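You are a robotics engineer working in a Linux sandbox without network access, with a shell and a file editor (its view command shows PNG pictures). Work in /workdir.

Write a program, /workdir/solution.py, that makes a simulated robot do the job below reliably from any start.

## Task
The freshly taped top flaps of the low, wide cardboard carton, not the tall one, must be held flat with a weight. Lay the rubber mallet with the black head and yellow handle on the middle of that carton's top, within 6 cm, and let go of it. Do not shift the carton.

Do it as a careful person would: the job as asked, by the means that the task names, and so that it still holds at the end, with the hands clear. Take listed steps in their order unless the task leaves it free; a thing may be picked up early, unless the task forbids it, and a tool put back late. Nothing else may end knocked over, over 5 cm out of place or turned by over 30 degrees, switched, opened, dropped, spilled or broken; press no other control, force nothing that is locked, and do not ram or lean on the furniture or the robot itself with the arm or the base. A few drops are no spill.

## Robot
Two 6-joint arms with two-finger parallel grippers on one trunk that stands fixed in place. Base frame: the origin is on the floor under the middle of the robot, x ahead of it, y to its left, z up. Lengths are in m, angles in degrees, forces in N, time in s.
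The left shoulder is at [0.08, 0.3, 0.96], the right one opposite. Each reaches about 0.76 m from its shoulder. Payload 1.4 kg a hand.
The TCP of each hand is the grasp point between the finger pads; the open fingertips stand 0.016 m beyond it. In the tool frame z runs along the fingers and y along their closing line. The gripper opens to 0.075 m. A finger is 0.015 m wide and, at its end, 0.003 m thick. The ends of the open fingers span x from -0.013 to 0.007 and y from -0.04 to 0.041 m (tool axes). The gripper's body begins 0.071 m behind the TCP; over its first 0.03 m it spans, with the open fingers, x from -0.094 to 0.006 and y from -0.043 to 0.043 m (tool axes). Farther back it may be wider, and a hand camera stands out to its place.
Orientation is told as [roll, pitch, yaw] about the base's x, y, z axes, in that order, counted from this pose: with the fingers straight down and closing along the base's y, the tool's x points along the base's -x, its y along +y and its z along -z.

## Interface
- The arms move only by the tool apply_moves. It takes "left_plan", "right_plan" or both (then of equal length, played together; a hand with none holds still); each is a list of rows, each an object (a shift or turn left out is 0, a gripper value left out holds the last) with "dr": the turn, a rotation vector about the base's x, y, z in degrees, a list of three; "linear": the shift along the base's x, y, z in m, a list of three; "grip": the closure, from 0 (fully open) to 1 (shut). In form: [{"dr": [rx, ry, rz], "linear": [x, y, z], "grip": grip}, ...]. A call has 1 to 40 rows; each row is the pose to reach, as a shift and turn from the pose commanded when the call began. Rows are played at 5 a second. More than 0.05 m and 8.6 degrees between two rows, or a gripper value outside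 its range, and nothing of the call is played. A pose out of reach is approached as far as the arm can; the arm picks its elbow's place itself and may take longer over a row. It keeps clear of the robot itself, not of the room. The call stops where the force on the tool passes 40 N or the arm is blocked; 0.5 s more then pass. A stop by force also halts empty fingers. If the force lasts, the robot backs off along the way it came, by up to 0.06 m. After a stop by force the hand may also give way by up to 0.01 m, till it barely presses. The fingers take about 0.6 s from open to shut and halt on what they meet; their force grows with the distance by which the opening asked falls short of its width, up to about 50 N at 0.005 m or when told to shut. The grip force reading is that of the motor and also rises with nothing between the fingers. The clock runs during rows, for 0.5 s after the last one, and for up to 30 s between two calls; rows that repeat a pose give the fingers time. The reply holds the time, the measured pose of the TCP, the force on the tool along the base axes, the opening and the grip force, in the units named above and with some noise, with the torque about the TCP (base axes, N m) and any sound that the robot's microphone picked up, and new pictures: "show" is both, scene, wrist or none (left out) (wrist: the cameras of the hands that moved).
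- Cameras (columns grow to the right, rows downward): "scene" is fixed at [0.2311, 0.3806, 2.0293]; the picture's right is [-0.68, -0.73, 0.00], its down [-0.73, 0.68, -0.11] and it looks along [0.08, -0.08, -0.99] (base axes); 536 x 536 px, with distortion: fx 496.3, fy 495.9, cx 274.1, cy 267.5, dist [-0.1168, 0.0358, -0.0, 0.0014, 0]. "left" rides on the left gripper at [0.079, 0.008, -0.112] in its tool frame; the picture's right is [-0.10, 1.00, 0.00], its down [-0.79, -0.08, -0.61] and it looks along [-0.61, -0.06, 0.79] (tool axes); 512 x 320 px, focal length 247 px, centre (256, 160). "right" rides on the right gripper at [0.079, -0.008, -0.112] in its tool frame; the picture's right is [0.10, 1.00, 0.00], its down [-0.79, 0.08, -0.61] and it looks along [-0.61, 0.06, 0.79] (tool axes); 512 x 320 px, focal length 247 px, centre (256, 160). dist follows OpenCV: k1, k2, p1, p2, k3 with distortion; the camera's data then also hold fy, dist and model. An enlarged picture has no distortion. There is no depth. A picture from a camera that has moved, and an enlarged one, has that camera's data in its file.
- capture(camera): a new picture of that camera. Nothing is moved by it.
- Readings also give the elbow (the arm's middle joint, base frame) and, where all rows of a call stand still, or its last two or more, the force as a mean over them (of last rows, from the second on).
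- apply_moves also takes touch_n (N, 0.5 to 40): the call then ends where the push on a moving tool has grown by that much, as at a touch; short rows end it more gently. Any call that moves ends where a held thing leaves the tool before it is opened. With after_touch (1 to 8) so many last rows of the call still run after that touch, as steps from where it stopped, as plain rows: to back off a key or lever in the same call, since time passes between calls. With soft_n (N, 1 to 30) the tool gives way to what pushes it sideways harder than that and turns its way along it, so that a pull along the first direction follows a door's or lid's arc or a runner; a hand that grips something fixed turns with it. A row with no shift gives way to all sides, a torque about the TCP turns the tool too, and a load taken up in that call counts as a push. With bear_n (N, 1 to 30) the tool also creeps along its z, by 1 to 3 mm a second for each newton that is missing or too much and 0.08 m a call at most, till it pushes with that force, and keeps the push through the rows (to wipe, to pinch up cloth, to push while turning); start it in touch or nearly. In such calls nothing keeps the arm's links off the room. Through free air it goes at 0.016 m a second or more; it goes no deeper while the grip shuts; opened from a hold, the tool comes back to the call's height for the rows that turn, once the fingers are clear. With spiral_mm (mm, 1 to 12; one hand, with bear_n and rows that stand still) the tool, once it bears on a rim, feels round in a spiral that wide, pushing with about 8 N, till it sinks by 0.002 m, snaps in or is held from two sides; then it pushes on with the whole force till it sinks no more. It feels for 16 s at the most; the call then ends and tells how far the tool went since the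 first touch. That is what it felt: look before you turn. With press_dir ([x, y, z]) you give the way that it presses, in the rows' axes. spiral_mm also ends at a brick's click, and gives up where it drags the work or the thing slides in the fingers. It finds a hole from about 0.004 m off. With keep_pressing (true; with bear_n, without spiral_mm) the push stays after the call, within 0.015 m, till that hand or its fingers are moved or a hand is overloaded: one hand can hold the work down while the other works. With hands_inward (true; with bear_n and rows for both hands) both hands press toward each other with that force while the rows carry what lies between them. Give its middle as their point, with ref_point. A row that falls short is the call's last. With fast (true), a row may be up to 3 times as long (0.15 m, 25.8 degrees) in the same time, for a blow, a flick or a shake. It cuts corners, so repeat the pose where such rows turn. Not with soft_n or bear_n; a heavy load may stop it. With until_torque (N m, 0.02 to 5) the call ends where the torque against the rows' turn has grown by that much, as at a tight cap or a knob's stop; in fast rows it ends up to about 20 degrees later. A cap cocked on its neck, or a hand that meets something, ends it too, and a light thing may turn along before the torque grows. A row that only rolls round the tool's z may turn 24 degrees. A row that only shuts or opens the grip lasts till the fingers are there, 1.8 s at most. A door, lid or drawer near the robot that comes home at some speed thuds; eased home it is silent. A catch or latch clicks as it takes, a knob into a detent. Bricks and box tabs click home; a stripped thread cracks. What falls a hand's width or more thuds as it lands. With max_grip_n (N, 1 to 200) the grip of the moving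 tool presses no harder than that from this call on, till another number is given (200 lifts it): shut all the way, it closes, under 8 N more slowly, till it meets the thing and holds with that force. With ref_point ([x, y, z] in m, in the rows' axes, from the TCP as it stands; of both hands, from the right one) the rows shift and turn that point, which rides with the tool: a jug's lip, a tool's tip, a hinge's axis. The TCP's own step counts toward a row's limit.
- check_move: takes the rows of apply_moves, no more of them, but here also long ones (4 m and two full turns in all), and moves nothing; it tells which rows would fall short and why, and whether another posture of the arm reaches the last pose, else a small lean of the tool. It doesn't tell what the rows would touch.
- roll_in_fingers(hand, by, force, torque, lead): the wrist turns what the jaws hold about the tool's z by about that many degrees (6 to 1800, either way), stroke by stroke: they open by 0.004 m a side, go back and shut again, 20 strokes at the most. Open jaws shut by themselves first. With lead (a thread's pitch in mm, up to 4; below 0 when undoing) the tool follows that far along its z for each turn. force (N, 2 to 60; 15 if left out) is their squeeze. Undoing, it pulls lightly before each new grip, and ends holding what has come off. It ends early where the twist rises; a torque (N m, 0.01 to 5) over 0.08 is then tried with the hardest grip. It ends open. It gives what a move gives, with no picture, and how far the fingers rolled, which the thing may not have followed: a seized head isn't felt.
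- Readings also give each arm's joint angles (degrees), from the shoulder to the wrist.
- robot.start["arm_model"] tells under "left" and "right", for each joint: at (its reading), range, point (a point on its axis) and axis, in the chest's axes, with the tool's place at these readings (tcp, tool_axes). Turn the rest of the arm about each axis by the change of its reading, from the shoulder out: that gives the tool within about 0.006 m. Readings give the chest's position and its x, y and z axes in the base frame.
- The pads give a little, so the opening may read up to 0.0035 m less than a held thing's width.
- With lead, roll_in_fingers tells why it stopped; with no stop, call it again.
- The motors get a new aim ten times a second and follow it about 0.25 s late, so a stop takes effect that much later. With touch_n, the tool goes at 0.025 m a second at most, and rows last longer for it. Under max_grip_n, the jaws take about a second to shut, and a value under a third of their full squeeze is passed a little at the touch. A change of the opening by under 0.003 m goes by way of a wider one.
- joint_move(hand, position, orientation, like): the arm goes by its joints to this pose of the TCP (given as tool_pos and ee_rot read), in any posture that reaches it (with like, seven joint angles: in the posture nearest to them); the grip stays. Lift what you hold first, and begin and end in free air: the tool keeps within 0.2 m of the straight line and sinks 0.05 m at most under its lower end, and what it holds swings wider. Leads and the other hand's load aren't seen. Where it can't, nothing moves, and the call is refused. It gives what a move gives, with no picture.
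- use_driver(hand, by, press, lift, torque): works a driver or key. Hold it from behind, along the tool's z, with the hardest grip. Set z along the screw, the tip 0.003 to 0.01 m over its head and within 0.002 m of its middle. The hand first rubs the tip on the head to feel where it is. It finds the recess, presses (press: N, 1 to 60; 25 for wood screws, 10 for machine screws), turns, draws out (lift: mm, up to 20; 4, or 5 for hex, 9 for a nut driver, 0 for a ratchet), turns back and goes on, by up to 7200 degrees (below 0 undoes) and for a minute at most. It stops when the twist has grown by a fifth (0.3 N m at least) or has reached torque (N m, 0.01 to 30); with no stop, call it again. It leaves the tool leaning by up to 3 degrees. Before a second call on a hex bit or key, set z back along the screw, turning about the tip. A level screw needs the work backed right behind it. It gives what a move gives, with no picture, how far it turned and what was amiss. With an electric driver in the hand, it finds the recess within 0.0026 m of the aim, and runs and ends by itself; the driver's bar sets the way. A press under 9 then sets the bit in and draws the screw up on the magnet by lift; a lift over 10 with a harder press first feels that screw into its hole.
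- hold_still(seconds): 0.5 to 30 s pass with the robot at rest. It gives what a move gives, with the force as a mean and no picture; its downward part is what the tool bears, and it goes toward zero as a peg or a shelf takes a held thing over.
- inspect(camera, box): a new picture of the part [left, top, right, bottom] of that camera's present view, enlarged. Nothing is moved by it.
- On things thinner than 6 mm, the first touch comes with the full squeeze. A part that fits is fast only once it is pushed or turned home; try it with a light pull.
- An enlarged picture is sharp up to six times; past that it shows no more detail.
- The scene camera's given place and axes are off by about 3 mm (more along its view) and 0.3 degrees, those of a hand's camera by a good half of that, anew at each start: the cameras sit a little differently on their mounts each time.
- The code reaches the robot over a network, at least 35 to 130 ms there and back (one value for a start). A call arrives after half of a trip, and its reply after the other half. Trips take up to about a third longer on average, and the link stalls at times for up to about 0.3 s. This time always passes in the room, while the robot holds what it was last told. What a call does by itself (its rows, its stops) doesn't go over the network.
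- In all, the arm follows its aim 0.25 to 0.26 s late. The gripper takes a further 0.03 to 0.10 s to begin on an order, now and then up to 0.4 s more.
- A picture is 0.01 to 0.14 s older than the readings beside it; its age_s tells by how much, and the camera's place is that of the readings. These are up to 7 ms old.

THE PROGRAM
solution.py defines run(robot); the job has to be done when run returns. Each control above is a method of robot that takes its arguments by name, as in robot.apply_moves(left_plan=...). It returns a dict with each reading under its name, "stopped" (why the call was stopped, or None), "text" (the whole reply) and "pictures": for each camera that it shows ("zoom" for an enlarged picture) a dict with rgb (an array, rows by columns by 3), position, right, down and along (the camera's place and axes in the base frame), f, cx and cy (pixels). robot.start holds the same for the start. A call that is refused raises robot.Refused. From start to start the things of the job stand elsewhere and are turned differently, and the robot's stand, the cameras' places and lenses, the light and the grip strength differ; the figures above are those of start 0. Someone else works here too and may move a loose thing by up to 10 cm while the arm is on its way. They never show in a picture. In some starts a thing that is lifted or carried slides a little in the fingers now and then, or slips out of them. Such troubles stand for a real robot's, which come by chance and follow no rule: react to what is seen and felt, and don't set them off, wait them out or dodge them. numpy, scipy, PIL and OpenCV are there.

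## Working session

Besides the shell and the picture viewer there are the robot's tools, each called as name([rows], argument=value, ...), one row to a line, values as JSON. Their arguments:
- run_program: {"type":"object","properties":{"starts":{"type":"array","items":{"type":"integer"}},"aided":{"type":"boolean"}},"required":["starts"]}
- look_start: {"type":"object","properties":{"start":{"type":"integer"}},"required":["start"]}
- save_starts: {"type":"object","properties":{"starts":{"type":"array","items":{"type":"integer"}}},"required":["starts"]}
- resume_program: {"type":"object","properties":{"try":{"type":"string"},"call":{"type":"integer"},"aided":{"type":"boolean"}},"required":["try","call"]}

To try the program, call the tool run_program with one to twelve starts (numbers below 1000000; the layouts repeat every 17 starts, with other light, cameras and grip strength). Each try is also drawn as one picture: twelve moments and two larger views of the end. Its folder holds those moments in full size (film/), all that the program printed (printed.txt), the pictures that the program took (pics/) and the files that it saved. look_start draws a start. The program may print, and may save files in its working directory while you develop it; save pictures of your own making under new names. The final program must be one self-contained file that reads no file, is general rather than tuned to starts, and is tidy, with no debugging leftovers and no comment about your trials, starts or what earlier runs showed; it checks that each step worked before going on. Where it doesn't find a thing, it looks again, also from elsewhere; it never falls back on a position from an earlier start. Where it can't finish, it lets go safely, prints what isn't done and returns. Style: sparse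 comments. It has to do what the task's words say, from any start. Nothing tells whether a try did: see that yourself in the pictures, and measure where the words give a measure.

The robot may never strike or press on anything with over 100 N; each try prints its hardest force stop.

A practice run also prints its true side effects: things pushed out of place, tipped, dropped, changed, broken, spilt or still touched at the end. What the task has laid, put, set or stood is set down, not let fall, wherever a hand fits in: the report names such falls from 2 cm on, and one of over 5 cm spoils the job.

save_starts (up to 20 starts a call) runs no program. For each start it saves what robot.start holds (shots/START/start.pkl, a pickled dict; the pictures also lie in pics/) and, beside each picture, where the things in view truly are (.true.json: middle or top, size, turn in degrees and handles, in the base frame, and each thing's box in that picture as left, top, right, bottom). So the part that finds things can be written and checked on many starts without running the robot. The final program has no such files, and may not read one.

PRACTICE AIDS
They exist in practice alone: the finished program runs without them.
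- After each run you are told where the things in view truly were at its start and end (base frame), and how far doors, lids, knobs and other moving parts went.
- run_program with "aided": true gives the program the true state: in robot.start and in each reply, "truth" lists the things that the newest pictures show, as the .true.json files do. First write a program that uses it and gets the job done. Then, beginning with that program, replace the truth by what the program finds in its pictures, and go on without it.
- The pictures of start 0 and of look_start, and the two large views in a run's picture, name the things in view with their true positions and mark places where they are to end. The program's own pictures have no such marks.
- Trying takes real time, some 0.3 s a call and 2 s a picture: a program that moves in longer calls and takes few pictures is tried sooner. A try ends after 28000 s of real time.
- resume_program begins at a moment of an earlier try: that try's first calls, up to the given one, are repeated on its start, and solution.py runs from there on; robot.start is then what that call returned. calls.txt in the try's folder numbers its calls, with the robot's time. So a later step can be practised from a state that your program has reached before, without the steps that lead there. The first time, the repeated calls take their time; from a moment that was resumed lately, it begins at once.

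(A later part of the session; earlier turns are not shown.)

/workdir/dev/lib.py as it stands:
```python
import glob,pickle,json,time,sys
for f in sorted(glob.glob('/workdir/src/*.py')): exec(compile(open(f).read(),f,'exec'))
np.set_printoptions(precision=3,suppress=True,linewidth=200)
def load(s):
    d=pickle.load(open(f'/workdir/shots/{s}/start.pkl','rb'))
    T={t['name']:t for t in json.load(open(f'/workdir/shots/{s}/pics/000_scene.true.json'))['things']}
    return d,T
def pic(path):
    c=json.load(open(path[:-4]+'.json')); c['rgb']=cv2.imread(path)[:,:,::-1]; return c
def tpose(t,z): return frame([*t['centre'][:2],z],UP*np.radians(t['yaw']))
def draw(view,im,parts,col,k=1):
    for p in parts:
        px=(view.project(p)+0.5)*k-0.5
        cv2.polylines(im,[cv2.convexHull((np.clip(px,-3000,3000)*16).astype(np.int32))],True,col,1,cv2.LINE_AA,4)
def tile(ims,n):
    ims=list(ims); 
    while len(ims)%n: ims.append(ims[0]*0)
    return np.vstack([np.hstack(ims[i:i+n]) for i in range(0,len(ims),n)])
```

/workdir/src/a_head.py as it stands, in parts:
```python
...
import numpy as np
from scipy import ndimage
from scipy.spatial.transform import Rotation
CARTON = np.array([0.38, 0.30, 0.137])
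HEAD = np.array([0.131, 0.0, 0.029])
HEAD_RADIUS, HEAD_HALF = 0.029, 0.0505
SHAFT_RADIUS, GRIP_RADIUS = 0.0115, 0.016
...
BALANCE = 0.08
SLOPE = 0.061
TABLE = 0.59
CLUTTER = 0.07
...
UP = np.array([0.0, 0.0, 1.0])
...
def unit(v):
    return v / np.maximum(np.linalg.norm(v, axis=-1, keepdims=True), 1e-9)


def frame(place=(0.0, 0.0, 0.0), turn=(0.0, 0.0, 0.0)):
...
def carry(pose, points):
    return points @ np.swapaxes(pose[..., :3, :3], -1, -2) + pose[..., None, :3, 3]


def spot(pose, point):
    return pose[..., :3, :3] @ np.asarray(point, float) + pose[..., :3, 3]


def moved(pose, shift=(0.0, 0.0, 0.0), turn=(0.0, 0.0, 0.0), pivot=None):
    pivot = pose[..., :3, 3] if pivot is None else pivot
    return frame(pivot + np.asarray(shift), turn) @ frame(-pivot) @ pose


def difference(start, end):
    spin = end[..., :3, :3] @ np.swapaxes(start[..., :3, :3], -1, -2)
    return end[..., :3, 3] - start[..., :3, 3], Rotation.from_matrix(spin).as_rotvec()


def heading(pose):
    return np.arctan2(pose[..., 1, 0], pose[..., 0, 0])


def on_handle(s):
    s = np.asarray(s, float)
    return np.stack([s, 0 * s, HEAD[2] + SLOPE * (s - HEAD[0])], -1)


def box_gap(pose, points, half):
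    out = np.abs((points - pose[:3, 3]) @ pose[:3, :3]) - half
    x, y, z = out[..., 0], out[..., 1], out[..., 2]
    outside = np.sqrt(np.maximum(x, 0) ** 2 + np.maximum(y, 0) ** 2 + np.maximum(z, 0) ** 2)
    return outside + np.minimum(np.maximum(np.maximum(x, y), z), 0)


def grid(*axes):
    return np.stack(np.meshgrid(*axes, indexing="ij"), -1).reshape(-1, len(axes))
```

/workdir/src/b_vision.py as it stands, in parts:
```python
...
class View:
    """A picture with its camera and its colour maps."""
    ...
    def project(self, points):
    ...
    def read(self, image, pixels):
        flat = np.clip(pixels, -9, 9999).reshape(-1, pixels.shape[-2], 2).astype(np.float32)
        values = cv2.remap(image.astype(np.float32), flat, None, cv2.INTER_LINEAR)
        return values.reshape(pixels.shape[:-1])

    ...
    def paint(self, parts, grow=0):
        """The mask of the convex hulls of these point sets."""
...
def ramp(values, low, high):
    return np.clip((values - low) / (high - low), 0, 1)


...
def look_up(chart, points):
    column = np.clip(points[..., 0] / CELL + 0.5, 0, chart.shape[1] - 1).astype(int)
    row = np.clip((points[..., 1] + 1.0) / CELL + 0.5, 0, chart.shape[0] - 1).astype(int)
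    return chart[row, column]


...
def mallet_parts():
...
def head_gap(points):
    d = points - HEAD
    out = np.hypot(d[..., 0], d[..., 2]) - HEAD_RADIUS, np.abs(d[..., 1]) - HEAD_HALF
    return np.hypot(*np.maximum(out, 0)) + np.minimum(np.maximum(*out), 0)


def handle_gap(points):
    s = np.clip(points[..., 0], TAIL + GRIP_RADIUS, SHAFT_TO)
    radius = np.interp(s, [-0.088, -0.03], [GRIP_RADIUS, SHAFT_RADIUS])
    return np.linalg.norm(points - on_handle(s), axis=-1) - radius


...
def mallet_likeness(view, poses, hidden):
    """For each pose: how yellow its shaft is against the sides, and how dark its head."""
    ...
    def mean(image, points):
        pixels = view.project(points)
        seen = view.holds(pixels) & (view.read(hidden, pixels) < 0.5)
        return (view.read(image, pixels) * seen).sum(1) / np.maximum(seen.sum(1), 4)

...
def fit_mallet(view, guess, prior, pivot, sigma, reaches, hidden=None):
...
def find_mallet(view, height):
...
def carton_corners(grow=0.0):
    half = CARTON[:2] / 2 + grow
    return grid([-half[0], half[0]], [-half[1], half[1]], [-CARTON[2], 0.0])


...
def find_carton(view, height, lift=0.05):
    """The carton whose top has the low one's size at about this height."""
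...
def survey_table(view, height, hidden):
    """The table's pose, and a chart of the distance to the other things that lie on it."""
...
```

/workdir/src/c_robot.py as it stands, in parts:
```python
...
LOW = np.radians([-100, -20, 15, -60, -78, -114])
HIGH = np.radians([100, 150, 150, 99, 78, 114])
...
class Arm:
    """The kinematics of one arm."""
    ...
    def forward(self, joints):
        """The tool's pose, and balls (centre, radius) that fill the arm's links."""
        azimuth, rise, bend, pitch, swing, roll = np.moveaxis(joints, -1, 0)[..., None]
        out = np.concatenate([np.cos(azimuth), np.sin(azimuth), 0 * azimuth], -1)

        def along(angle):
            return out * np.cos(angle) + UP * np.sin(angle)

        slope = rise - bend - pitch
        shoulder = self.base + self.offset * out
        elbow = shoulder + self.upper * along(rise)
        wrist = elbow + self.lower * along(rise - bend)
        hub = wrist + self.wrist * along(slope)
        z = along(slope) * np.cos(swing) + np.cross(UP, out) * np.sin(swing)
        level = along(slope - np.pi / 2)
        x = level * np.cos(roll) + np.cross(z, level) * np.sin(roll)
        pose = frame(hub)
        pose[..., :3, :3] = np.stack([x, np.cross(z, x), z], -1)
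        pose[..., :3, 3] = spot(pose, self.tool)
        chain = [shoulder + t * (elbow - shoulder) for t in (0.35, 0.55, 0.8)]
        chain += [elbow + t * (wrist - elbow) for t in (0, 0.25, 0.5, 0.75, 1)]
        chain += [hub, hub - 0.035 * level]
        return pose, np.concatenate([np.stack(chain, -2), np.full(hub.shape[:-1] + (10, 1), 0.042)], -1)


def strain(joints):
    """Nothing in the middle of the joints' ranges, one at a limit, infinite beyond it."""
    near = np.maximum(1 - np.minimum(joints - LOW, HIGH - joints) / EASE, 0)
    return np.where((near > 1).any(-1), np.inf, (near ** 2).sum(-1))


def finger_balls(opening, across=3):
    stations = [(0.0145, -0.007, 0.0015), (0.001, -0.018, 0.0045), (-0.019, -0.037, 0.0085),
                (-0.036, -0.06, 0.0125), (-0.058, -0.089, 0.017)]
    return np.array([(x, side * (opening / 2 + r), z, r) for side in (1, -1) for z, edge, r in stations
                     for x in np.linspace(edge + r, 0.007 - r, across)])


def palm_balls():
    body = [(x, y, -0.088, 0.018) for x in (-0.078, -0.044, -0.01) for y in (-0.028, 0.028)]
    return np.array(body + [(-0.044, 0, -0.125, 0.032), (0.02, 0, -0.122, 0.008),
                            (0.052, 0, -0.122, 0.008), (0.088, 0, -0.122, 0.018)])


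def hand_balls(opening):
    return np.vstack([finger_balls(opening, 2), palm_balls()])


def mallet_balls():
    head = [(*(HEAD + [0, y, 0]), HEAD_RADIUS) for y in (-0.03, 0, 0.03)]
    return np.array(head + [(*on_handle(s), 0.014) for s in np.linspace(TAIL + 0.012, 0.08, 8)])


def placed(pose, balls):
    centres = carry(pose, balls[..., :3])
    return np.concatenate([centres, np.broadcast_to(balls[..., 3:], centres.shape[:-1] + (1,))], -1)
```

View /workdir/v.png

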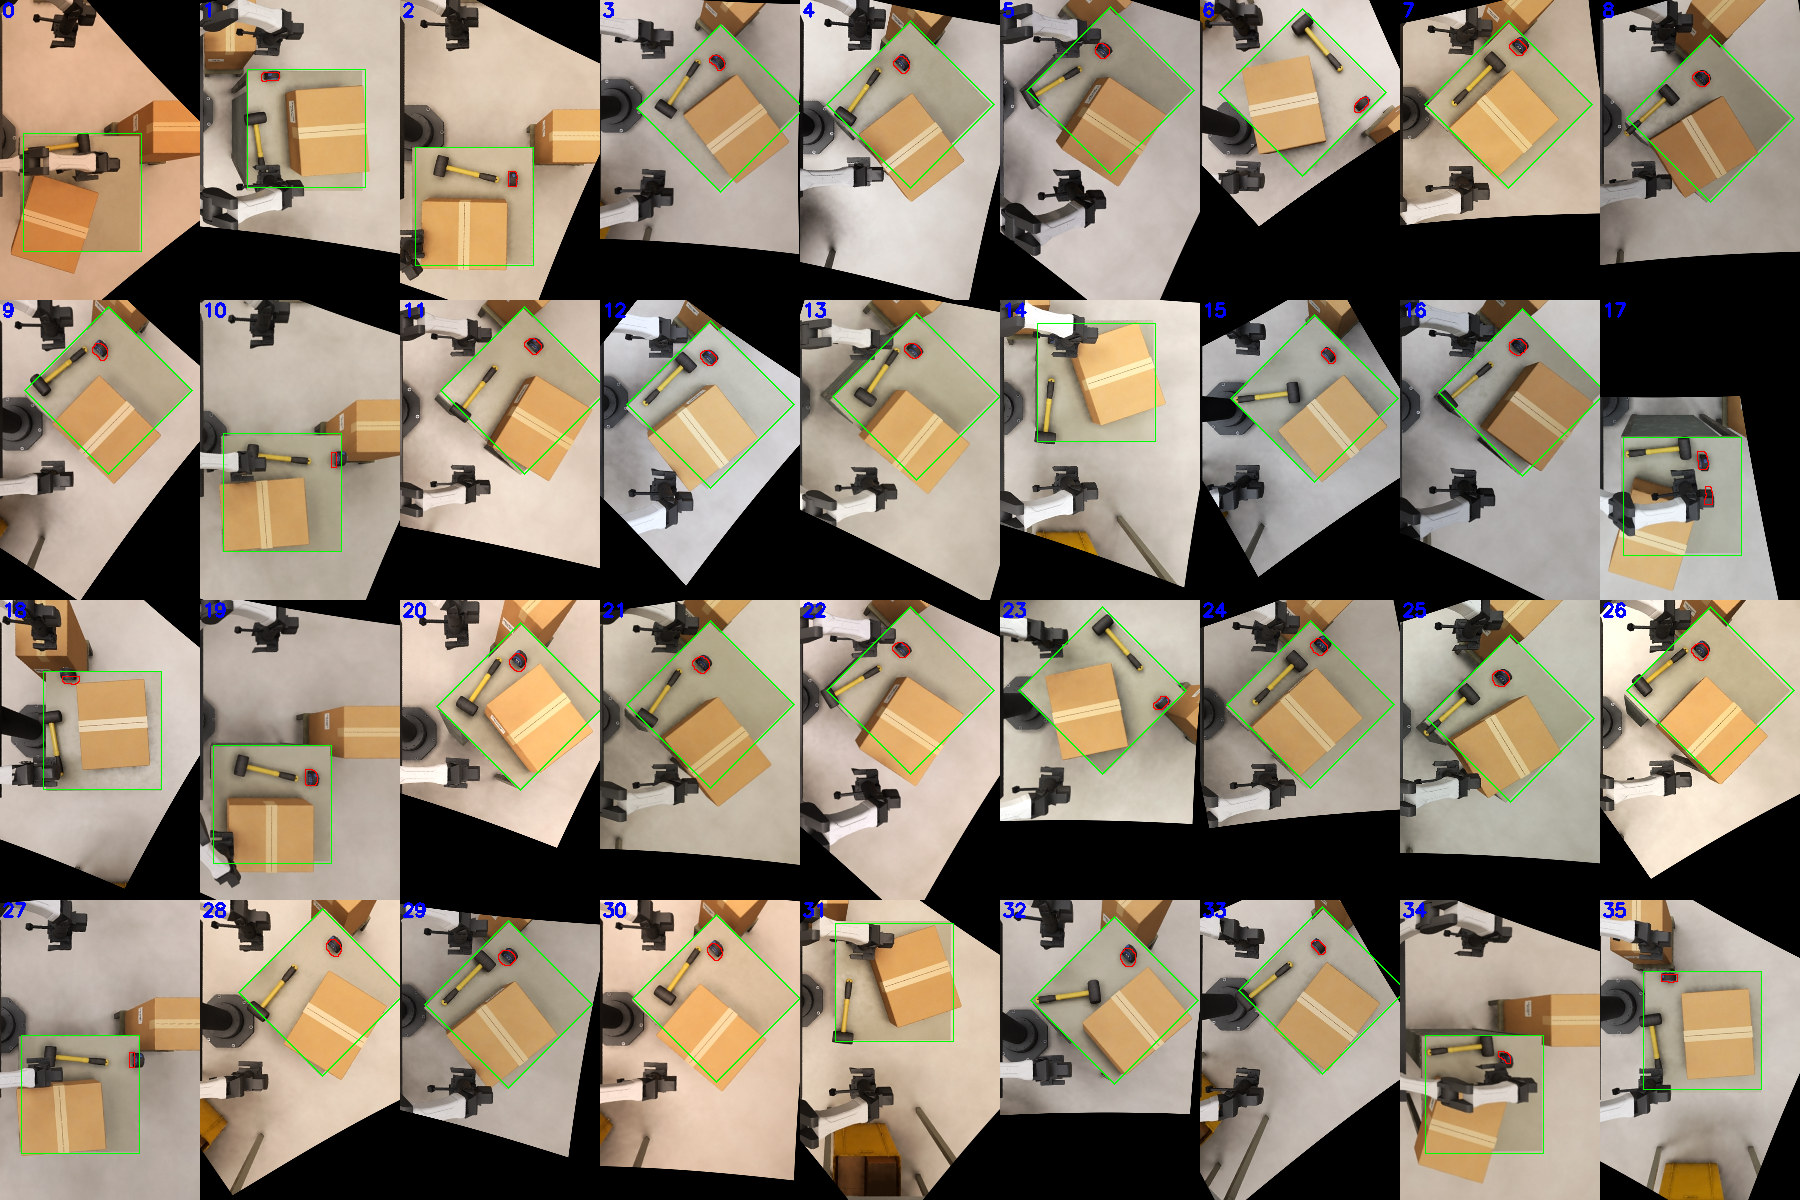

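```bash
cd /workdir && python3 - <<'E'
p='src/c_robot.py'; s=open(p).read()
s=s.replace("chain += [hub, hub - 0.035 * level]","chain += [hub, hub - 0.06 * level]")
open(p,'w').write(s)
p='src/a_head.py'; s=open(p).read()
s=s.replace("from scipy import ndimage","from scipy import ndimage, optimize")
open(p,'w').write(s)
E
cat > src/d_plan.py <<'E'
# ---------------------------------------------------------------- planning

STANDOFF, LIFT = 0.06, 0.035


class Room:
    """What stands round the robot."""

    def __init__(self, carton, table, mallet, parked):
        self.carton, self.table, self.mallet, self.parked = carton, table, mallet, parked
        self.floor = carton[2, 3] - CARTON[2]

    def on_carton(self, mallet):
        return mallet[..., 2, 3] > self.floor + CARTON[2] / 2

    def carton_gap(self, points):
        return box_gap(moved(self.carton, -UP * CARTON[2]), points, CARTON * [0.5, 0.5, 1])

    def clutter_gap(self, points):
        return np.hypot(look_up(self.table.apart, points), np.maximum(points[..., 2] - self.floor - CLUTTER, 0))

    def robot_gap(self, points, arm):
        gap = np.minimum(box_gap(frame([0.055, 0, 0.865]), points, [0.125, 0.42, 0.03]),
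                         np.hypot(points[..., 0], points[..., 1]) - 0.06)
        for other, joints in self.parked.items():
            if other is not arm:
                plane = frame(other.base, UP * joints[0]) @ frame([0.1, 0, 0.15])
                gap = np.minimum(gap, box_gap(plane, points, [0.25, 0.08, 0.2]))
        return gap

    def void(self, points):
        """How far these points lie beside both the table and the carton."""
        return np.minimum(box_gap(self.table.pose, points, [TABLE / 2, TABLE / 2, 9]),
                          box_gap(self.carton, points, [*CARTON[:2] / 2, 9]))


def make_grasp(on_head, lean, tilt, flip):
    """A grasp in the mallet's frame: leant round the gripped part, tilted along it."""
    axis = np.array([0.0, 1.0, 0.0]) if on_head else unit(np.array([1.0, 0.0, SLOPE]))
    side = unit(np.cross(UP, axis))
    inward = side * np.sin(lean) - np.cross(axis, side) * np.cos(lean)
    z, y = inward * np.cos(tilt) + axis * np.sin(tilt), flip * np.cross(inward, axis)
    pose = frame()
    pose[:3, :3] = np.stack([np.cross(y, z), y, z], 1)
    width, other = (2 * HEAD_RADIUS, handle_gap) if on_head else (2 * SHAFT_RADIUS, head_gap)
    opening = 0.075 if on_head else np.interp(abs(lean), [0.1, 0.5], [0.066, 0.044])
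    tips = placed(pose, finger_balls(opening))
    sink = (tips[:, 2] - tips[:, 3]).min()
    past = (tips[:, :3] @ inward + tips[:, 3]).max()
    for step in np.arange(0, 0.045, 0.003):
        centre = HEAD - axis * np.sign(tilt) * step if on_head else on_handle(BALANCE - step)
        depth = min(past + (centre[2] + sink - 0.001) / -inward[2], 0.024)
        pose[:3, 3] = centre + inward * (depth - past)
        fingers = placed(pose, np.vstack([finger_balls(opening, 6), finger_balls(width, 6)]))
        palm = placed(pose, palm_balls())
        play = (other(fingers[:, :3]) - fingers[:, 3]).min()
        room = (np.min([palm[:, 2], head_gap(palm[:, :3]), handle_gap(palm[:, :3])], 0) - palm[:, 3]).min()
        if play > 0.007 and room > 0.011 and depth > 0.009 and step < (0.036 if on_head else 0.04):
            cost = (max(0.02 - depth, 0) / 0.008) ** 2 + (step / 0.032) ** 2 + 1.5 * on_head
            cost += 0.5 * ramp(-room, -0.03, -0.011) + 0.5 * lean ** 2
            return SimpleNamespace(pose=pose, opening=opening, width=width, on_head=on_head, cost=cost,
                                   centre=centre, axis=axis, depth=depth, name=(on_head, round(np.degrees(lean)), round(np.degrees(tilt)), flip, round(step, 3), round(depth, 3)))
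    return None


def all_grasps():
    tilts = np.radians([-50, -45, -37, -28, -15, 0, 15, 28, 37, 45, 50])
    found = [make_grasp(on_head, lean, tilt, flip) for flip in (1, -1) for tilt in tilts
             for on_head, leans in ((False, [-32, -24, -12, 0, 12, 24, 32]), (True, [0, 8, 15, 22]))
             for lean in np.radians(leans)]
    return [grasp for grasp in found if grasp]


def visit_cost(room, arm, grasp, mallets):
    """How awkward it is to take up or lay down the mallet at each of these poses."""
    tool = mallets @ grasp.pose
    joints = arm.joints(np.stack([tool, tool @ frame(-UP * STANDOFF), frame(UP * LIFT) @ tool]))
    cost = strain(joints).max(0) + ramp(np.ptp(joints, axis=0).max(-1), 0.7, 0.9) * 9
    able = np.isfinite(cost)
    if able.any():
        tool, links = arm.forward(joints[:2, able])
        hand = placed(tool, hand_balls(grasp.opening))
        balls = np.concatenate([hand, links], -2)
        gap = room.carton_gap(balls[..., :3]) + room.on_carton(mallets[able])[:, None] * 0.04
        gap = (np.minimum(gap, room.clutter_gap(balls[..., :3])) - balls[..., 3]).min((0, 2))
        gap = np.minimum(gap, (room.robot_gap(hand[..., :3], arm) - hand[..., 3]).min((0, 2)) - 0.01)
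        cost[able] += np.where(gap > 0.006, 3 * ramp(-gap, -0.035, -0.006) ** 2, np.inf)
    return cost


def miss_cost(room, mallets):
    """Both the mallet's middle and its point of balance should be near the carton's middle."""
    middle, balance = (np.linalg.norm((spot(mallets, [s, 0, 0]) - room.carton[:3, 3])[..., :2], axis=-1)
                       for s in (0, BALANCE))
    return (np.maximum(middle - 0.025, 0) / 0.008) ** 2 + 2 * ramp(balance, 0.05, 0.075)


def carton_spots(room):
    turns = np.radians(np.arange(0, 360, 5))[:, None] * UP
    shifts = grid(*[np.arange(-0.04, 0.041, 0.01)] * 2, [0.0])
    shifts = shifts[np.linalg.norm(shifts, axis=1) < 0.043]
    spots = (frame(room.carton[:3, 3], turns)[:, None] @ frame(shifts)).reshape(-1, 4, 4)
    return spots, miss_cost(room, spots)


def table_spots(room):
    steps = np.arange(-0.24, 0.241, 0.03)
    places = carry(room.table.pose, grid(steps, steps, [room.floor - room.table.pose[2, 3]]))
    spots = frame(places[:, None], np.radians(np.arange(0, 360, 12))[:, None] * UP).reshape(-1, 4, 4)
    balls = placed(spots, mallet_balls())
    gap = (np.minimum(room.carton_gap(balls[..., :3]), room.clutter_gap(balls[..., :3])) - balls[..., 3]).min(1)
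    feet = carry(spots, np.array([[HEAD[0], 0.02, 0], [HEAD[0], -0.02, 0], [-0.11, 0, 0]]))
    edge = -box_gap(room.table.pose, feet, [TABLE / 2, TABLE / 2, 9]).max(1)
    keep = (gap > 0.025) & (edge > 0.035)
    return spots[keep], ramp(-gap[keep], -0.05, -0.025) + ramp(-edge[keep], -0.07, -0.035)


def choose(room, arms, grasps, shunned):
    """The next transfer: to the carton, or first to a spot from which a better grasp is had."""
    finals, miss = carton_spots(room)
    pairs = [(arm, grasp) for arm in arms for grasp in grasps]
    take = np.array([grasp.cost + shunned.get((arm, id(grasp)), 0)
                     + visit_cost(room, arm, grasp, room.mallet[None])[0] for arm, grasp in pairs])
    lays = np.array([miss + visit_cost(room, arm, grasp, finals) for arm, grasp in pairs])
    lay = lays.min(1)
    best = (take + lay).argmin()
    cost, goal = (take + lay)[best], finals[lays[best].argmin()]
    finish = lay + [grasp.cost for _, grasp in pairs]
    spots, cramped = table_spots(room)
    detour = 3.0
    if len(spots) and cost > take.min() + finish.min() + detour:
        def via(costs):
            order = np.argsort(costs)[:40]
            return order, np.array([costs[k] + visit_cost(room, *pairs[k], spots) for k in order])

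        (order, first), (_, second) = via(take), via(finish)
        total = first + second.min(0) + cramped + detour
        k, j = np.unravel_index(total.argmin(), total.shape)
        if total[k, j] < cost:
            best, cost, goal = order[k], total[k, j], spots[j]
    if not np.isfinite(cost):
        return None
    return SimpleNamespace(arm=pairs[best][0], grasp=pairs[best][1], goal=goal, cost=cost)


def route(room, arm, start, end, opening, load=None):
    """Joint angles along a way that keeps clear, and its least gap. Load: the mallet in the tool's frame."""
    own = hand_balls(opening)
    if load is not None:
        own = np.vstack([own, placed(load, mallet_balls())])

    def gaps(tool, links):
        balls = np.concatenate([placed(tool, own), links], -2)
        points = balls[..., :3]
        gap = np.min([points[..., 2] - room.floor, room.carton_gap(points), room.clutter_gap(points)], 0)
        gap[..., :len(own)] = np.minimum(gap[..., :len(own)], room.robot_gap(points[..., :len(own), :], arm))
        if load is None and room.mallet is not None:
            local = carry(np.linalg.inv(room.mallet), points)
            gap = np.min([gap, head_gap(local), handle_gap(local)], 0)
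        return gap - balls[..., 3]

    def trouble(joints):
        tool, links = arm.forward(joints)
        cost = 6 * (np.maximum(0.05 - gaps(tool, links), 0) ** 2).sum(-1)
        cost += 5e-4 * strain(np.clip(joints, LOW + 1e-4, HIGH - 1e-4))
        if load is not None:
            mallet = tool @ load
            weight = spot(mallet, on_handle(BALANCE))
            cost += 0.01 * (1 - mallet[..., 2, 2]) + 0.004 * (weight[..., 2] - room.floor)
            cost += 0.5 * np.maximum(room.void(weight) + 0.06, 0) ** 2
        return cost

    def total(flat):
        inner = flat.reshape(-1, 6)
        strides = np.diff(np.vstack([start, inner, end]), axis=0)
        pull = strides * np.array([0.5, 0.5, 0.35, 0.25, 0.2, 0.15]) ** 2
        costs = trouble(inner + np.vstack([np.zeros(6), 2e-3 * np.eye(6), -2e-3 * np.eye(6)])[:, None])
        slope = (costs[1:7] - costs[7:]).T / 4e-3 - 2 * np.diff(pull, axis=0)
        return 100 * ((pull * strides).sum() + costs[0].sum()), 100 * slope.ravel()

    t = np.linspace(0, 1, 18)[1:-1, None]
    bounds = list(zip(np.tile(LOW + 0.02, len(t)), np.tile(HIGH - 0.02, len(t))))
    ends = gaps(*arm.forward(np.array([start, end]))).min()
    for arch in (0.3, 0.7):
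        guess = start + t * (end - start) + np.sin(np.pi * t) ** 0.5 * arch * np.array([0, 1, 0.3, 0.5, 0, 0])
        inner = optimize.minimize(total, np.clip(guess, LOW + 0.02, HIGH - 0.02).ravel(), jac=True,
                                  method="L-BFGS-B", bounds=bounds, options={"maxiter": 60}).x
        way = np.vstack([start, inner.reshape(-1, 6), end])
        way = np.vstack([np.linspace(a, b, 6, endpoint=False) for a, b in zip(way, way[1:])] + [end])
        if gaps(*arm.forward(way)).min() > min(0.015, ends - 0.004):
            return way
    return None


E
cat > dev/t9.py <<'E'
exec(open('dev/lib.py').read())
PARK=np.radians([0,115,105,60,0,0])
def room_of(s):
    d,T=load(s); v=View(d['pictures']['scene'])
    c=tpose(T['carton'],0.927); mp=tpose(T['rubber mallet'],0.79)
    hid=v.paint([carry(mp,p) for p in mallet_parts()]+[carry(mp,mallet_balls()[3:,:3])],9)|v.paint([carry(c,carton_corners())],4)
    arms=[Arm(d,h) for h in('left','right')]
    for a in arms:
        h=a.side; P=frame(d[h+'_tool_pos']); P[:3,:3]=Rotation.from_euler('xyz',d[h+'_ee_rot'],degrees=True).as_matrix()@np.diag([-1,1,-1])
        for b in np.vstack([a.forward(a.joints(P))[1],placed(P,hand_balls(.075))]):
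            cv2.circle(hid,tuple(int(x) for x in v.project(b[:3])),int(500*(b[3]+0.015)/(v.place[2]-b[2])),1,-1)
    return Room(c,survey_table(v,0.79,hid),mp,{a:PARK+[a.outward*1.0,0,0,0,0,0] for a in arms}),arms
if __name__=='__main__':
  t=time.time(); G=all_grasps(); print(len(G),time.time()-t)
  for s in [17]+list(range(1,17)):
    room,arms=room_of(s)
    for it in range(3):
        t=time.time(); p=choose(room,arms,G,{}); t=time.time()-t
        if p is None: print(s,'NONE'); break
        a,g=p.arm,p.grasp; q0=a.joints(frame(UP*LIFT)@room.mallet@g.pose); q1=a.joints(frame(UP*LIFT)@p.goal@g.pose)
        t1=time.time(); w=route(room,a,q0,q1,g.opening,np.linalg.inv(g.pose)); t1=time.time()-t1
        w0=route(room,a,room.parked[a],a.joints(room.mallet@g.pose@frame(-UP*STANDOFF)),g.opening)
        info=None
        if w is not None:
            M=a.forward(w)[0]@np.linalg.inv(g.pose); W=spot(M,on_handle(.08)); info=np.round([W[:,2].max(),np.degrees(np.arccos(M[:,2,2].min())),room.void(W).max()],2)
        print(s,a.side,g.name,'cost %.1f g %.1f'%(p.cost,g.cost),'q0',np.degrees(q0).round(),'q1',np.degrees(q1).round(),'to',(p.goal[:2,3]-room.carton[:2,3]) if room.on_carton(p.goal) else ('table',p.goal[:2,3],round(np.degrees(heading(p.goal)))),'%.1f %.1f'%(t,t1),info,w0 is not None)
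        if room.on_carton(p.goal): break
        room.mallet=p.goal
E
python3 dev/t9.py
```

```text
113 1.5749962329864502
17 left (False, -12, 28, -1, np.float64(0.006), np.float64(0.019)) cost 0.5 g 0.1 q0 [-11.  61.  89.  29.  -8.  -9.] q1 [ 40.  70.  70.  57.   6. -31.] to [-0.01  -0.028] 5.8 0.6 [ 1.    7.3  -0.06] True
1 left (True, 22, 15, -1, np.float64(0.03), np.float64(0.014)) cost 5.1 g 3.0 q0 [-46.  45.  59.  77.  26. -34.] q1 [-18.  43.  24.  84. -10.  78.] to [-0.019  0.012] 3.1 0.3 [ 1.    5.58 -0.05] True
2 left (False, 0, -28, 1, np.float64(0.003), 0.024) cost 0.4 g 0.0 q0 [ -4.  78. 111.  34.   7. -16.] q1 [33. 63. 57. 71.  3. -6.] to [0.023 0.019] 5.4 0.8 [ 1.01  6.39 -0.1 ] True
3 left (True, 22, -50, 1, np.float64(0.033), np.float64(0.014)) cost 5.4 g 3.4 q0 [-50.  50.  77.  35.  48. -82.] q1 [-16.  38.  27.  53.  27. -50.] to [-0.02   0.011] 2.7 0.3 [ 1.01  4.72 -0.06] True
4 left (False, 0, -45, 1, np.float64(0.018), np.float64(0.023)) cost 1.1 g 0.7 q0 [-39.  62.  96.  16. -10.  12.] q1 [-10.  41.  28.  61.   0.  -0.] to [ 0.03  -0.005] 3.6 0.6 [ 1.01  5.01 -0.07] True
5 left (False, 32, -28, 1, np.float64(0.009), np.float64(0.014)) cost 1.6 g 1.1 q0 [-44.  56.  84.  28. -21. -29.] q1 [-21.  40.  26.  65.   2. -59.] to [0.026 0.015] 3.9 0.3 [ 1.    8.7  -0.03] True
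6 right (False, 32, -28, 1, np.float64(0.009), np.float64(0.014)) cost 1.5 g 1.1 q0 [ -3.  27.  33.  45.   2. -60.] q1 [ 34.  43.  31.  65. -14. -40.] to [0.015 0.026] 4.8 0.3 [ 1.    5.41 -0.07] True
7 right (True, 0, 50, -1, np.float64(0.033), 0.024) cost 3.4 g 3.0 q0 [ -3.  49.  76.  24.  35. -36.] q1 [ 34.  43.  34.  58. -32.  32.] to [0.005 0.03 ] 4.0 0.3 [ 1.    5.36 -0.08] True
8 left (False, 24, 28, -1, np.float64(0.009), np.float64(0.015)) cost 1.1 g 0.5 q0 [-49.  50.  73.  36.  25.   5.] q1 [-15.  40.  23.  71. -19.  65.] to [-0.005  0.03 ] 4.3 0.3 [ 1.    3.86 -0.06] True
9 left (False, 0, -45, 1, np.float64(0.018), np.float64(0.023)) cost 1.5 g 0.7 q0 [-55.  42.  61.  30.  10. -11.] q1 [-17.  40.  27.  62.  -2.   2.] to [ 0.019 -0.007] 3.6 0.3 [ 1.01  7.   -0.05] True
10 left (False, 0, -15, 1, np.float64(0.0), 0.024) cost 0.4 g 0.0 q0 [ -9.  58.  80.  57.   3. -14.] q1 [28. 63. 57. 85.  0. -2.] to [0.026 0.015] 5.4 0.3 [ 1.    5.41 -0.12] True
11 left (True, 22, -50, 1, np.float64(0.033), np.float64(0.014)) cost 5.4 g 3.4 q0 [-53.  56.  86.  39.  50. -92.] q1 [-15.  40.  31.  51.  25. -48.] to [-0.02   0.011] 2.8 0.4 [ 1.    3.78 -0.04] True
12 right (True, 0, 50, -1, np.float64(0.033), 0.024) cost 3.4 g 3.0 q0 [ -4.  58.  91.  18.  35. -37.] q1 [ 34.  39.  29.  54. -22.  20.] to [-0.003  0.03 ] 4.2 0.4 [ 1.    5.77 -0.06] True
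13 left (False, 0, -50, 1, np.float64(0.027), np.float64(0.023)) cost 1.8 g 1.2 q0 [-41.  33.  48.  30. -10.  10.] q1 [-15.  37.  23.  57.  -0.   0.] to [ 0.029 -0.008] 3.4 0.4 [ 1.01  4.06 -0.1 ] True
14 right (False, -32, 37, -1, np.float64(0.003), np.float64(0.015)) cost 2.7 g 1.1 q0 [ 51.  65. 107.  -2.   9. -51.] q1 [ 15.  34.  20.  59.  24. -65.] to [-0.023 -0.016] 3.4 0.3 [ 1.    4.05 -0.03] True
15 right (False, -12, 28, -1, np.float64(0.006), np.float64(0.019)) cost 8.4 g 0.1 q0 [ 30.  29.  30.  68. -27.  29.] q1 [ 24.  37.  45.  73.  32. -96.] to ('table', array([ 0.55 , -0.102]), 120) 3.0 0.4 [ 0.88 10.33 -0.13] True
15 left (True, 22, -50, 1, np.float64(0.033), np.float64(0.014)) cost 5.4 g 3.4 q0 [-47.  57.  89.  24.  44. -74.] q1 [-15.  40.  30.  51.  25. -48.] to [-0.02   0.011] 2.6 0.3 [ 1.    4.21 -0.13] True
16 left (True, 22, 45, -1, np.float64(0.033), np.float64(0.014)) cost 6.1 g 3.1 q0 [-31.  54.  79.  51. -48. 102.] q1 [-25.  37.  22.  58. -18.  47.] to [-0.026  0.012] 2.7 0.5 [ 1.    5.9  -0.05] True
```

```bash
cd /workdir && cat > src/e_job.py <<'E'
# ---------------------------------------------------------------- the job

PARK = np.radians([0, 115, 105, 60, 0, 0])
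BENCH_HEIGHT = 0.8


class Setback(Exception):
    """A step did not work; the job goes on from a new look."""


class Stuck(Exception):
    """The job cannot be finished."""


def finger_mask(view, tool, opening):
    fingers = []
    for balls in np.split(finger_balls(opening, 2), 2):
        corners = balls[:, None, :3] + balls[:, None, 3:] * grid([-1, 1], [-1, 1], [0])
        fingers.append(carry(tool, np.vstack([corners.reshape(-1, 3), balls[:2, :3] + UP * 0.002])))
    return view.paint(fingers, 5)


def track_mallet(view, prior, tool, opening, span):
    """The mallet as a hand's camera sees it, sought within span of where it is expected."""
    hidden = finger_mask(view, tool, opening)
    steps = np.linspace(-span, span, 9)
    offsets = grid(steps, steps, [0.0], [0.0], [0.0], [-0.08, 0.0, 0.08])
    axes, pivot = prior[:3, :3].T, tool[:3, 3]
    trials = moved(prior, offsets[:, :3] @ axes, offsets[:, 3:] @ axes, pivot)
    shaft, head = mallet_likeness(view, trials, hidden)
    guess = trials[(shaft + head - 4 * np.linalg.norm(offsets[:, :2], axis=1) - abs(offsets[:, 5])).argmax()]
    return fit_mallet(view, guess, prior, pivot, [span / 2] * 3 + [0.07] * 3, (16, 10, 6, 4, 3, 2), hidden)


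class Job:
    def __init__(self, robot):
        self.robot, self.state = robot, dict(robot.start)
        self.arms = [Arm(robot.start, side) for side in ("left", "right")]
        self.whites = {name: View(picture).white for name, picture in robot.start["pictures"].items()}
        self.grasps, self.shunned = all_grasps(), {}
        self.room = None

    # Readings and moves

    def call(self, control, **arguments):
        try:
            reply = getattr(self.robot, control)(**arguments)
        except self.robot.Refused as refusal:
            raise Setback(f"{control} was refused: {refusal}") from refusal
        self.state.update(reply)
        return reply

    def tool(self, arm):
        pose = frame(self.state[arm.side + "_tool_pos"])
        turn = Rotation.from_euler("xyz", self.state[arm.side + "_ee_rot"], degrees=True)
        pose[:3, :3] = turn.as_matrix() @ np.diag([-1.0, 1.0, -1.0])
        return pose

    def gap(self, arm):
        return self.state[arm.side + "_finger_gap"]

    def view(self, camera):
        return View(self.call("capture", camera=camera)["pictures"][camera], self.whites[camera])

    def play(self, arm, poses, speed, opening=None):
        """Pass through these poses; the rows keep the offset by which the tool trails its command."""
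        poses = np.concatenate([[self.tool(arm)], poses])
        shifts, turns = difference(poses[:-1], poses[1:])
        lengths = np.maximum(np.linalg.norm(shifts, axis=1), 0.27 * np.linalg.norm(turns, axis=1)) + 1e-6
        ends = np.cumsum(lengths)
        count = int(1.25 * ends[-1] / (0.2 * speed)) + 1
        t = np.arange(1, count + 1) / count
        marks = ends[-1] * (t - 0.25 * np.sin(2 * np.pi * t) / (2 * np.pi))
        k = np.minimum(np.searchsorted(ends, marks), len(ends) - 1)
        part = (1 - (ends[k] - marks) / lengths[k])[:, None]
        rows = moved(poses[k], part * shifts[k], part * turns[k])
        origin = poses[0]
        for batch in np.array_split(rows, count // 41 + 1):
            plan = [{"linear": shift.tolist(), "dr": np.degrees(turn).tolist()}
                    for shift, turn in zip(*difference(origin, batch))]
            if opening is not None:
                plan[0]["grip"] = grip_for(opening)
            reply = self.call("apply_moves", **{arm.side + "_plan": plan})
            origin = batch[-1]
            if reply["stopped"]:
                raise Setback(f"the {arm.side} arm was stopped: {reply['stopped']}")
            if self.off(arm, origin) > 0.06:
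                break

    def off(self, arm, pose):
        shift, turn = difference(self.tool(arm), pose)
        return max(np.linalg.norm(shift), 0.15 * np.linalg.norm(turn))

    def settle(self, arm, pose, within=0.002, tries=4, speed=0.05):
        for _ in range(tries):
            if self.off(arm, pose) > within:
                self.play(arm, [pose], speed)

    def set_opening(self, arm, opening):
        self.call("apply_moves", **{arm.side + "_plan": [{"grip": grip_for(opening)}] * 2})

    def travel(self, arm, end, opening, load=None):
        for _ in range(3):
            way = route(self.room, arm, arm.joints(self.tool(arm)), end, opening, load)
            if way is None:
                raise Setback(f"no clear way for the {arm.side} arm")
            poses = arm.forward(way)[0]
            self.play(arm, poses[1:], 0.15 if load is None else 0.1, opening if load is None else None)
            if self.off(arm, poses[-1]) < 0.04:
                return
        raise Setback(f"the {arm.side} arm did not arrive")

    def creep(self, arm, pose, direction, beyond):
        """Go on along this direction to the pose or a little beyond it; true if something is met."""
        wasted = 0.0
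        for _ in range(25):
            here = self.tool(arm)[:3, 3]
            left = (pose[:3, 3] - here) @ direction + beyond
            if left < 0.0015:
                return False
            step = min(left, 0.006)
            self.play(arm, [moved(pose, direction * (beyond - left + step))], 0.025)
            gained = (self.tool(arm)[:3, 3] - here) @ direction
            wasted = wasted + step - gained if gained < 0.4 * step else 0.0
            if wasted > 0.011:
                return True
        return False

    # Looking

    def arm_mask(self, view):
        mask = np.zeros(view.light.shape, np.uint8)
        for arm in self.arms:
            tool, links = arm.forward(arm.joints(self.tool(arm)))
            for *centre, radius in np.vstack([links, placed(tool, hand_balls(self.gap(arm)))]):
                size = view.data["f"] * (radius + 0.02) / np.linalg.norm(centre - view.place)
                cv2.circle(mask, tuple(view.project(np.array(centre)).astype(int).tolist()), int(size), 1, -1)
        return mask

    def read_room(self, view):
        floor = self.room.floor if self.room else BENCH_HEIGHT
        carton = find_carton(view, floor + CARTON[2])
        if carton is None:
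            return None
        carton, floor = carton.pose, carton.pose[2, 3] - CARTON[2]
        hidden = self.arm_mask(view) | view.paint([carry(carton, carton_corners())], 4)
        mallet = find_mallet(view, floor) or find_mallet(view, floor + CARTON[2])
        if mallet:
            height = floor + CARTON[2] * (mallet.pose[2, 3] > floor + CARTON[2] / 2)
            rays = spot(mallet.pose, [BALANCE, 0, 0]) - view.place
            prior = moved(mallet.pose, rays * (height - mallet.pose[2, 3]) / rays[2])
            mallet = fit_mallet(view, prior, prior, prior[:3, 3], [0.05, 0.05] + [1e-3] * 3 + [0.2], (5, 3, 2)).pose
            hidden |= view.paint([carry(mallet, mallet_parts()[0]), carry(mallet, mallet_balls()[3:, :3])], 9)
        table = survey_table(view, floor, hidden)
        return table and Room(carton, table, mallet, self.room.parked if self.room else {})

    def parking(self, arm, view):
        """Folded postures, first those that hide least of the table."""
        postures = PARK + np.radians([-15, 10, 35, 65])[:, None] * [arm.outward, 0, 0, 0, 0, 0]
        steps = np.linspace(-TABLE / 2, TABLE / 2, 16)
        rays = unit(carry(self.room.table.pose, grid(steps, steps, [0.0])) - view.place)
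        tool, links = arm.forward(postures)
        balls = np.concatenate([links, placed(tool, hand_balls(0.075))], 1)
        apart = np.linalg.norm(np.cross(balls[:, :, None, :3] - view.place, rays), axis=-1) - balls[..., 3:]
        hides = (apart.min(1) < 0.02).mean(1)
        near = 0.3 * ramp(-self.room.void(tool[:, :3, 3]), -0.25, 0.0)
        return postures[np.argsort(hides + 0.1 * near + 0.01 * np.arange(4) ** 2 / 4)]

    def park(self, arm, joints):
        self.room.parked[arm] = joints
        if self.off(arm, arm.forward(joints)[0]) > 0.04:
            self.travel(arm, joints, self.gap(arm))

    def look(self):
        for k in range(4):
            for arm in self.arms:
                self.park(arm, self.parkings[arm][k])
            room = self.read_room(self.view("scene"))
            if room:
                self.room = room
                if room.mallet is not None:
                    return
        raise Stuck("the mallet or the low carton was not found")

    def sight(self, arm, prior, span):
        view = self.view(arm.side)
        fit = track_mallet(view, prior, self.tool(arm), self.gap(arm), span)
        LOG("sight", prior, fit, self.tool(arm))
        return fit.pose if fit.sure else None

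    # Steps

    def take(self, arm, grasp):
        back = frame(-UP * STANDOFF)
        mallet = self.room.mallet
        self.travel(arm, arm.joints(mallet @ grasp.pose @ back), grasp.opening)
        self.settle(arm, mallet @ grasp.pose @ back, 0.005, 2)
        for standoff, span in ((0.035, 0.032), (0.012, 0.012), (0.0, 0.008)):
            seen = self.sight(arm, mallet, span)
            mallet = mallet if seen is None else seen
            aim = mallet @ grasp.pose @ frame(-UP * standoff)
            if standoff:
                self.settle(arm, aim)
            else:
                self.creep(arm, aim, aim[:3, 2], 0.001)
        self.sight(arm, mallet, 0.008)
        self.set_opening(arm, 0.0)
        self.sight(arm, mallet, 0.008)
        self.settle(arm, moved(self.tool(arm), UP * LIFT), 0.01, 2)
        load = np.linalg.inv(grasp.pose)
        self.sight(arm, self.tool(arm) @ load, 0.012)

    def lay(self, arm, grasp, goal):
        load = np.linalg.inv(grasp.pose)
        aim = goal @ grasp.pose
        self.travel(arm, arm.joints(moved(aim, UP * LIFT)), grasp.width, load)
        self.settle(arm, moved(aim, UP * LIFT), 0.004, 3)
        self.sight(arm, self.tool(arm) @ load, 0.012)
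        self.view("scene")
        self.creep(arm, aim, -UP, 0.015)
        self.view("scene")
        self.set_opening(arm, grasp.opening)
        self.view("scene")
        self.settle(arm, self.tool(arm) @ frame(-UP * STANDOFF), 0.015, 2)
        self.room.mallet = goal

    def finish(self):
        view = View(self.robot.start["pictures"]["scene"])
        self.room = self.read_room(view)
        self.parkings = {arm: self.parking(arm, view) for arm in self.arms}
        for _ in range(3):
            self.look()
            miss = np.linalg.norm(difference(self.room.mallet, self.room.carton)[0])
            LOG("room", self.room, miss)
            if miss < 0.048:
                return
            plan = choose(self.room, self.arms, self.grasps, self.shunned)
            LOG("plan", plan)
            self.take(plan.arm, plan.grasp)
            self.lay(plan.arm, plan.grasp, plan.goal)


def grip_for(opening):
    return float(np.clip(1 - opening / 0.075, 0, 1))


def run(robot):
    Job(robot).finish()
E
cat > dev/debug.py <<'E'


import pickle as _pk, time as _time, traceback as _tb
np.set_printoptions(precision=3, suppress=True, linewidth=220)
_log = []
def LOG(kind, *a):
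    if kind == "sight":
        prior, fit, tool = a[:3]
        d = np.linalg.inv(prior) @ fit.pose
        sh = (spot(fit.pose, on_handle(0.08)) - spot(prior, on_handle(0.08))) @ prior[:3, :3]
        print("   SIGHT", fit.sure, "ag %.2f" % fit.agree, np.round(fit.like, 2), "shift", (sh * 1000).round(), "turn", np.degrees(difference(np.eye(4), d)[1]).round(1), "spread", (fit.spread * 1000).round())
        _log.append(dict(prior=prior, fit=fit.pose, tool=tool, view=_last["pic"], gap=_last["gap"], side=_last["side"], truth=_last.get("truth"), extra=a[3:]))
        _pk.dump(_log, open("sights.pkl", "wb"))
    elif kind == "room":
        r = a[0]
        print("ROOM carton", r.carton[:3, 3], round(np.degrees(heading(r.carton))), "mallet", r.mallet[:3, 3], round(np.degrees(heading(r.mallet))), "miss %.3f" % a[1])
    elif kind == "plan":
        p = a[0]
        print("PLAN", p and (p.arm.side, [float(x) for x in p.grasp.name], round(float(p.cost), 1), p.goal[:3, 3], round(np.degrees(heading(p.goal)))))
    else:
        print("  ", kind, *a)
_last = {}
class _Spy:
    def __init__(s, robot):
        s.robot, s.start, s.Refused, s.n, s.t = robot, robot.start, robot.Refused, 0, None
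    def __getattr__(s, name):
        def f(**k):
            r = getattr(s.robot, name)(**k); s.n += 1
            if name == "apply_moves":
                h = "left" if "left_plan" in k else "right"; p = k[h + "_plan"]
                odd = [l for l in r["text"].split("\n") if "reach" in l or "sound" in l or "short" in l]
                print("%3d t%.0f %s n%d" % (s.n, r["time"], h[0], len(p)), (np.array(p[-1].get("linear", [0] * 3)) * 1000).round().astype(int), np.round(p[-1].get("dr", [0] * 3)).astype(int), "->", (np.array(r[h + "_tool_pos"]) * 1000).round().astype(int), np.round(r[h + "_ee_rot"]).astype(int), "F", np.round(r[h + "_contact_force"]).astype(int), "gap", r[h + "_finger_gap"], r["stopped"] or "", *odd)
            elif name == "capture":
                c = k["camera"]; _last.update(pic=r["pictures"][c], gap=r.get(c + "_finger_gap"), side=c, truth=r.get("truth"))
                print("%3d capture" % s.n, c)
            else:
                print("%3d" % s.n, name, k)
            for t in r.get("truth") or []:
                if "mallet" in t["name"] or t["name"] == "carton":
                    line = "       T %s %s yaw %s tilt %s z %s" % (t["name"][:3], t["centre"], t["yaw"], t["tilt"], t["foot_top_z"])
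                    if _last.get(t["name"]) != line: print(line)
                    _last[t["name"]] = line
            return r
        return f
_run = run
def run(robot):
    _run(_Spy(robot))
E
cat > dev/build.sh <<'E'
cd /workdir; cat src/*.py > solution.py; [ "$1" = final ] || cat dev/debug.py >> solution.py; python3 -m py_compile solution.py && wc -l solution.py
E
sh dev/build.sh
```

```text
983 solution.py
```

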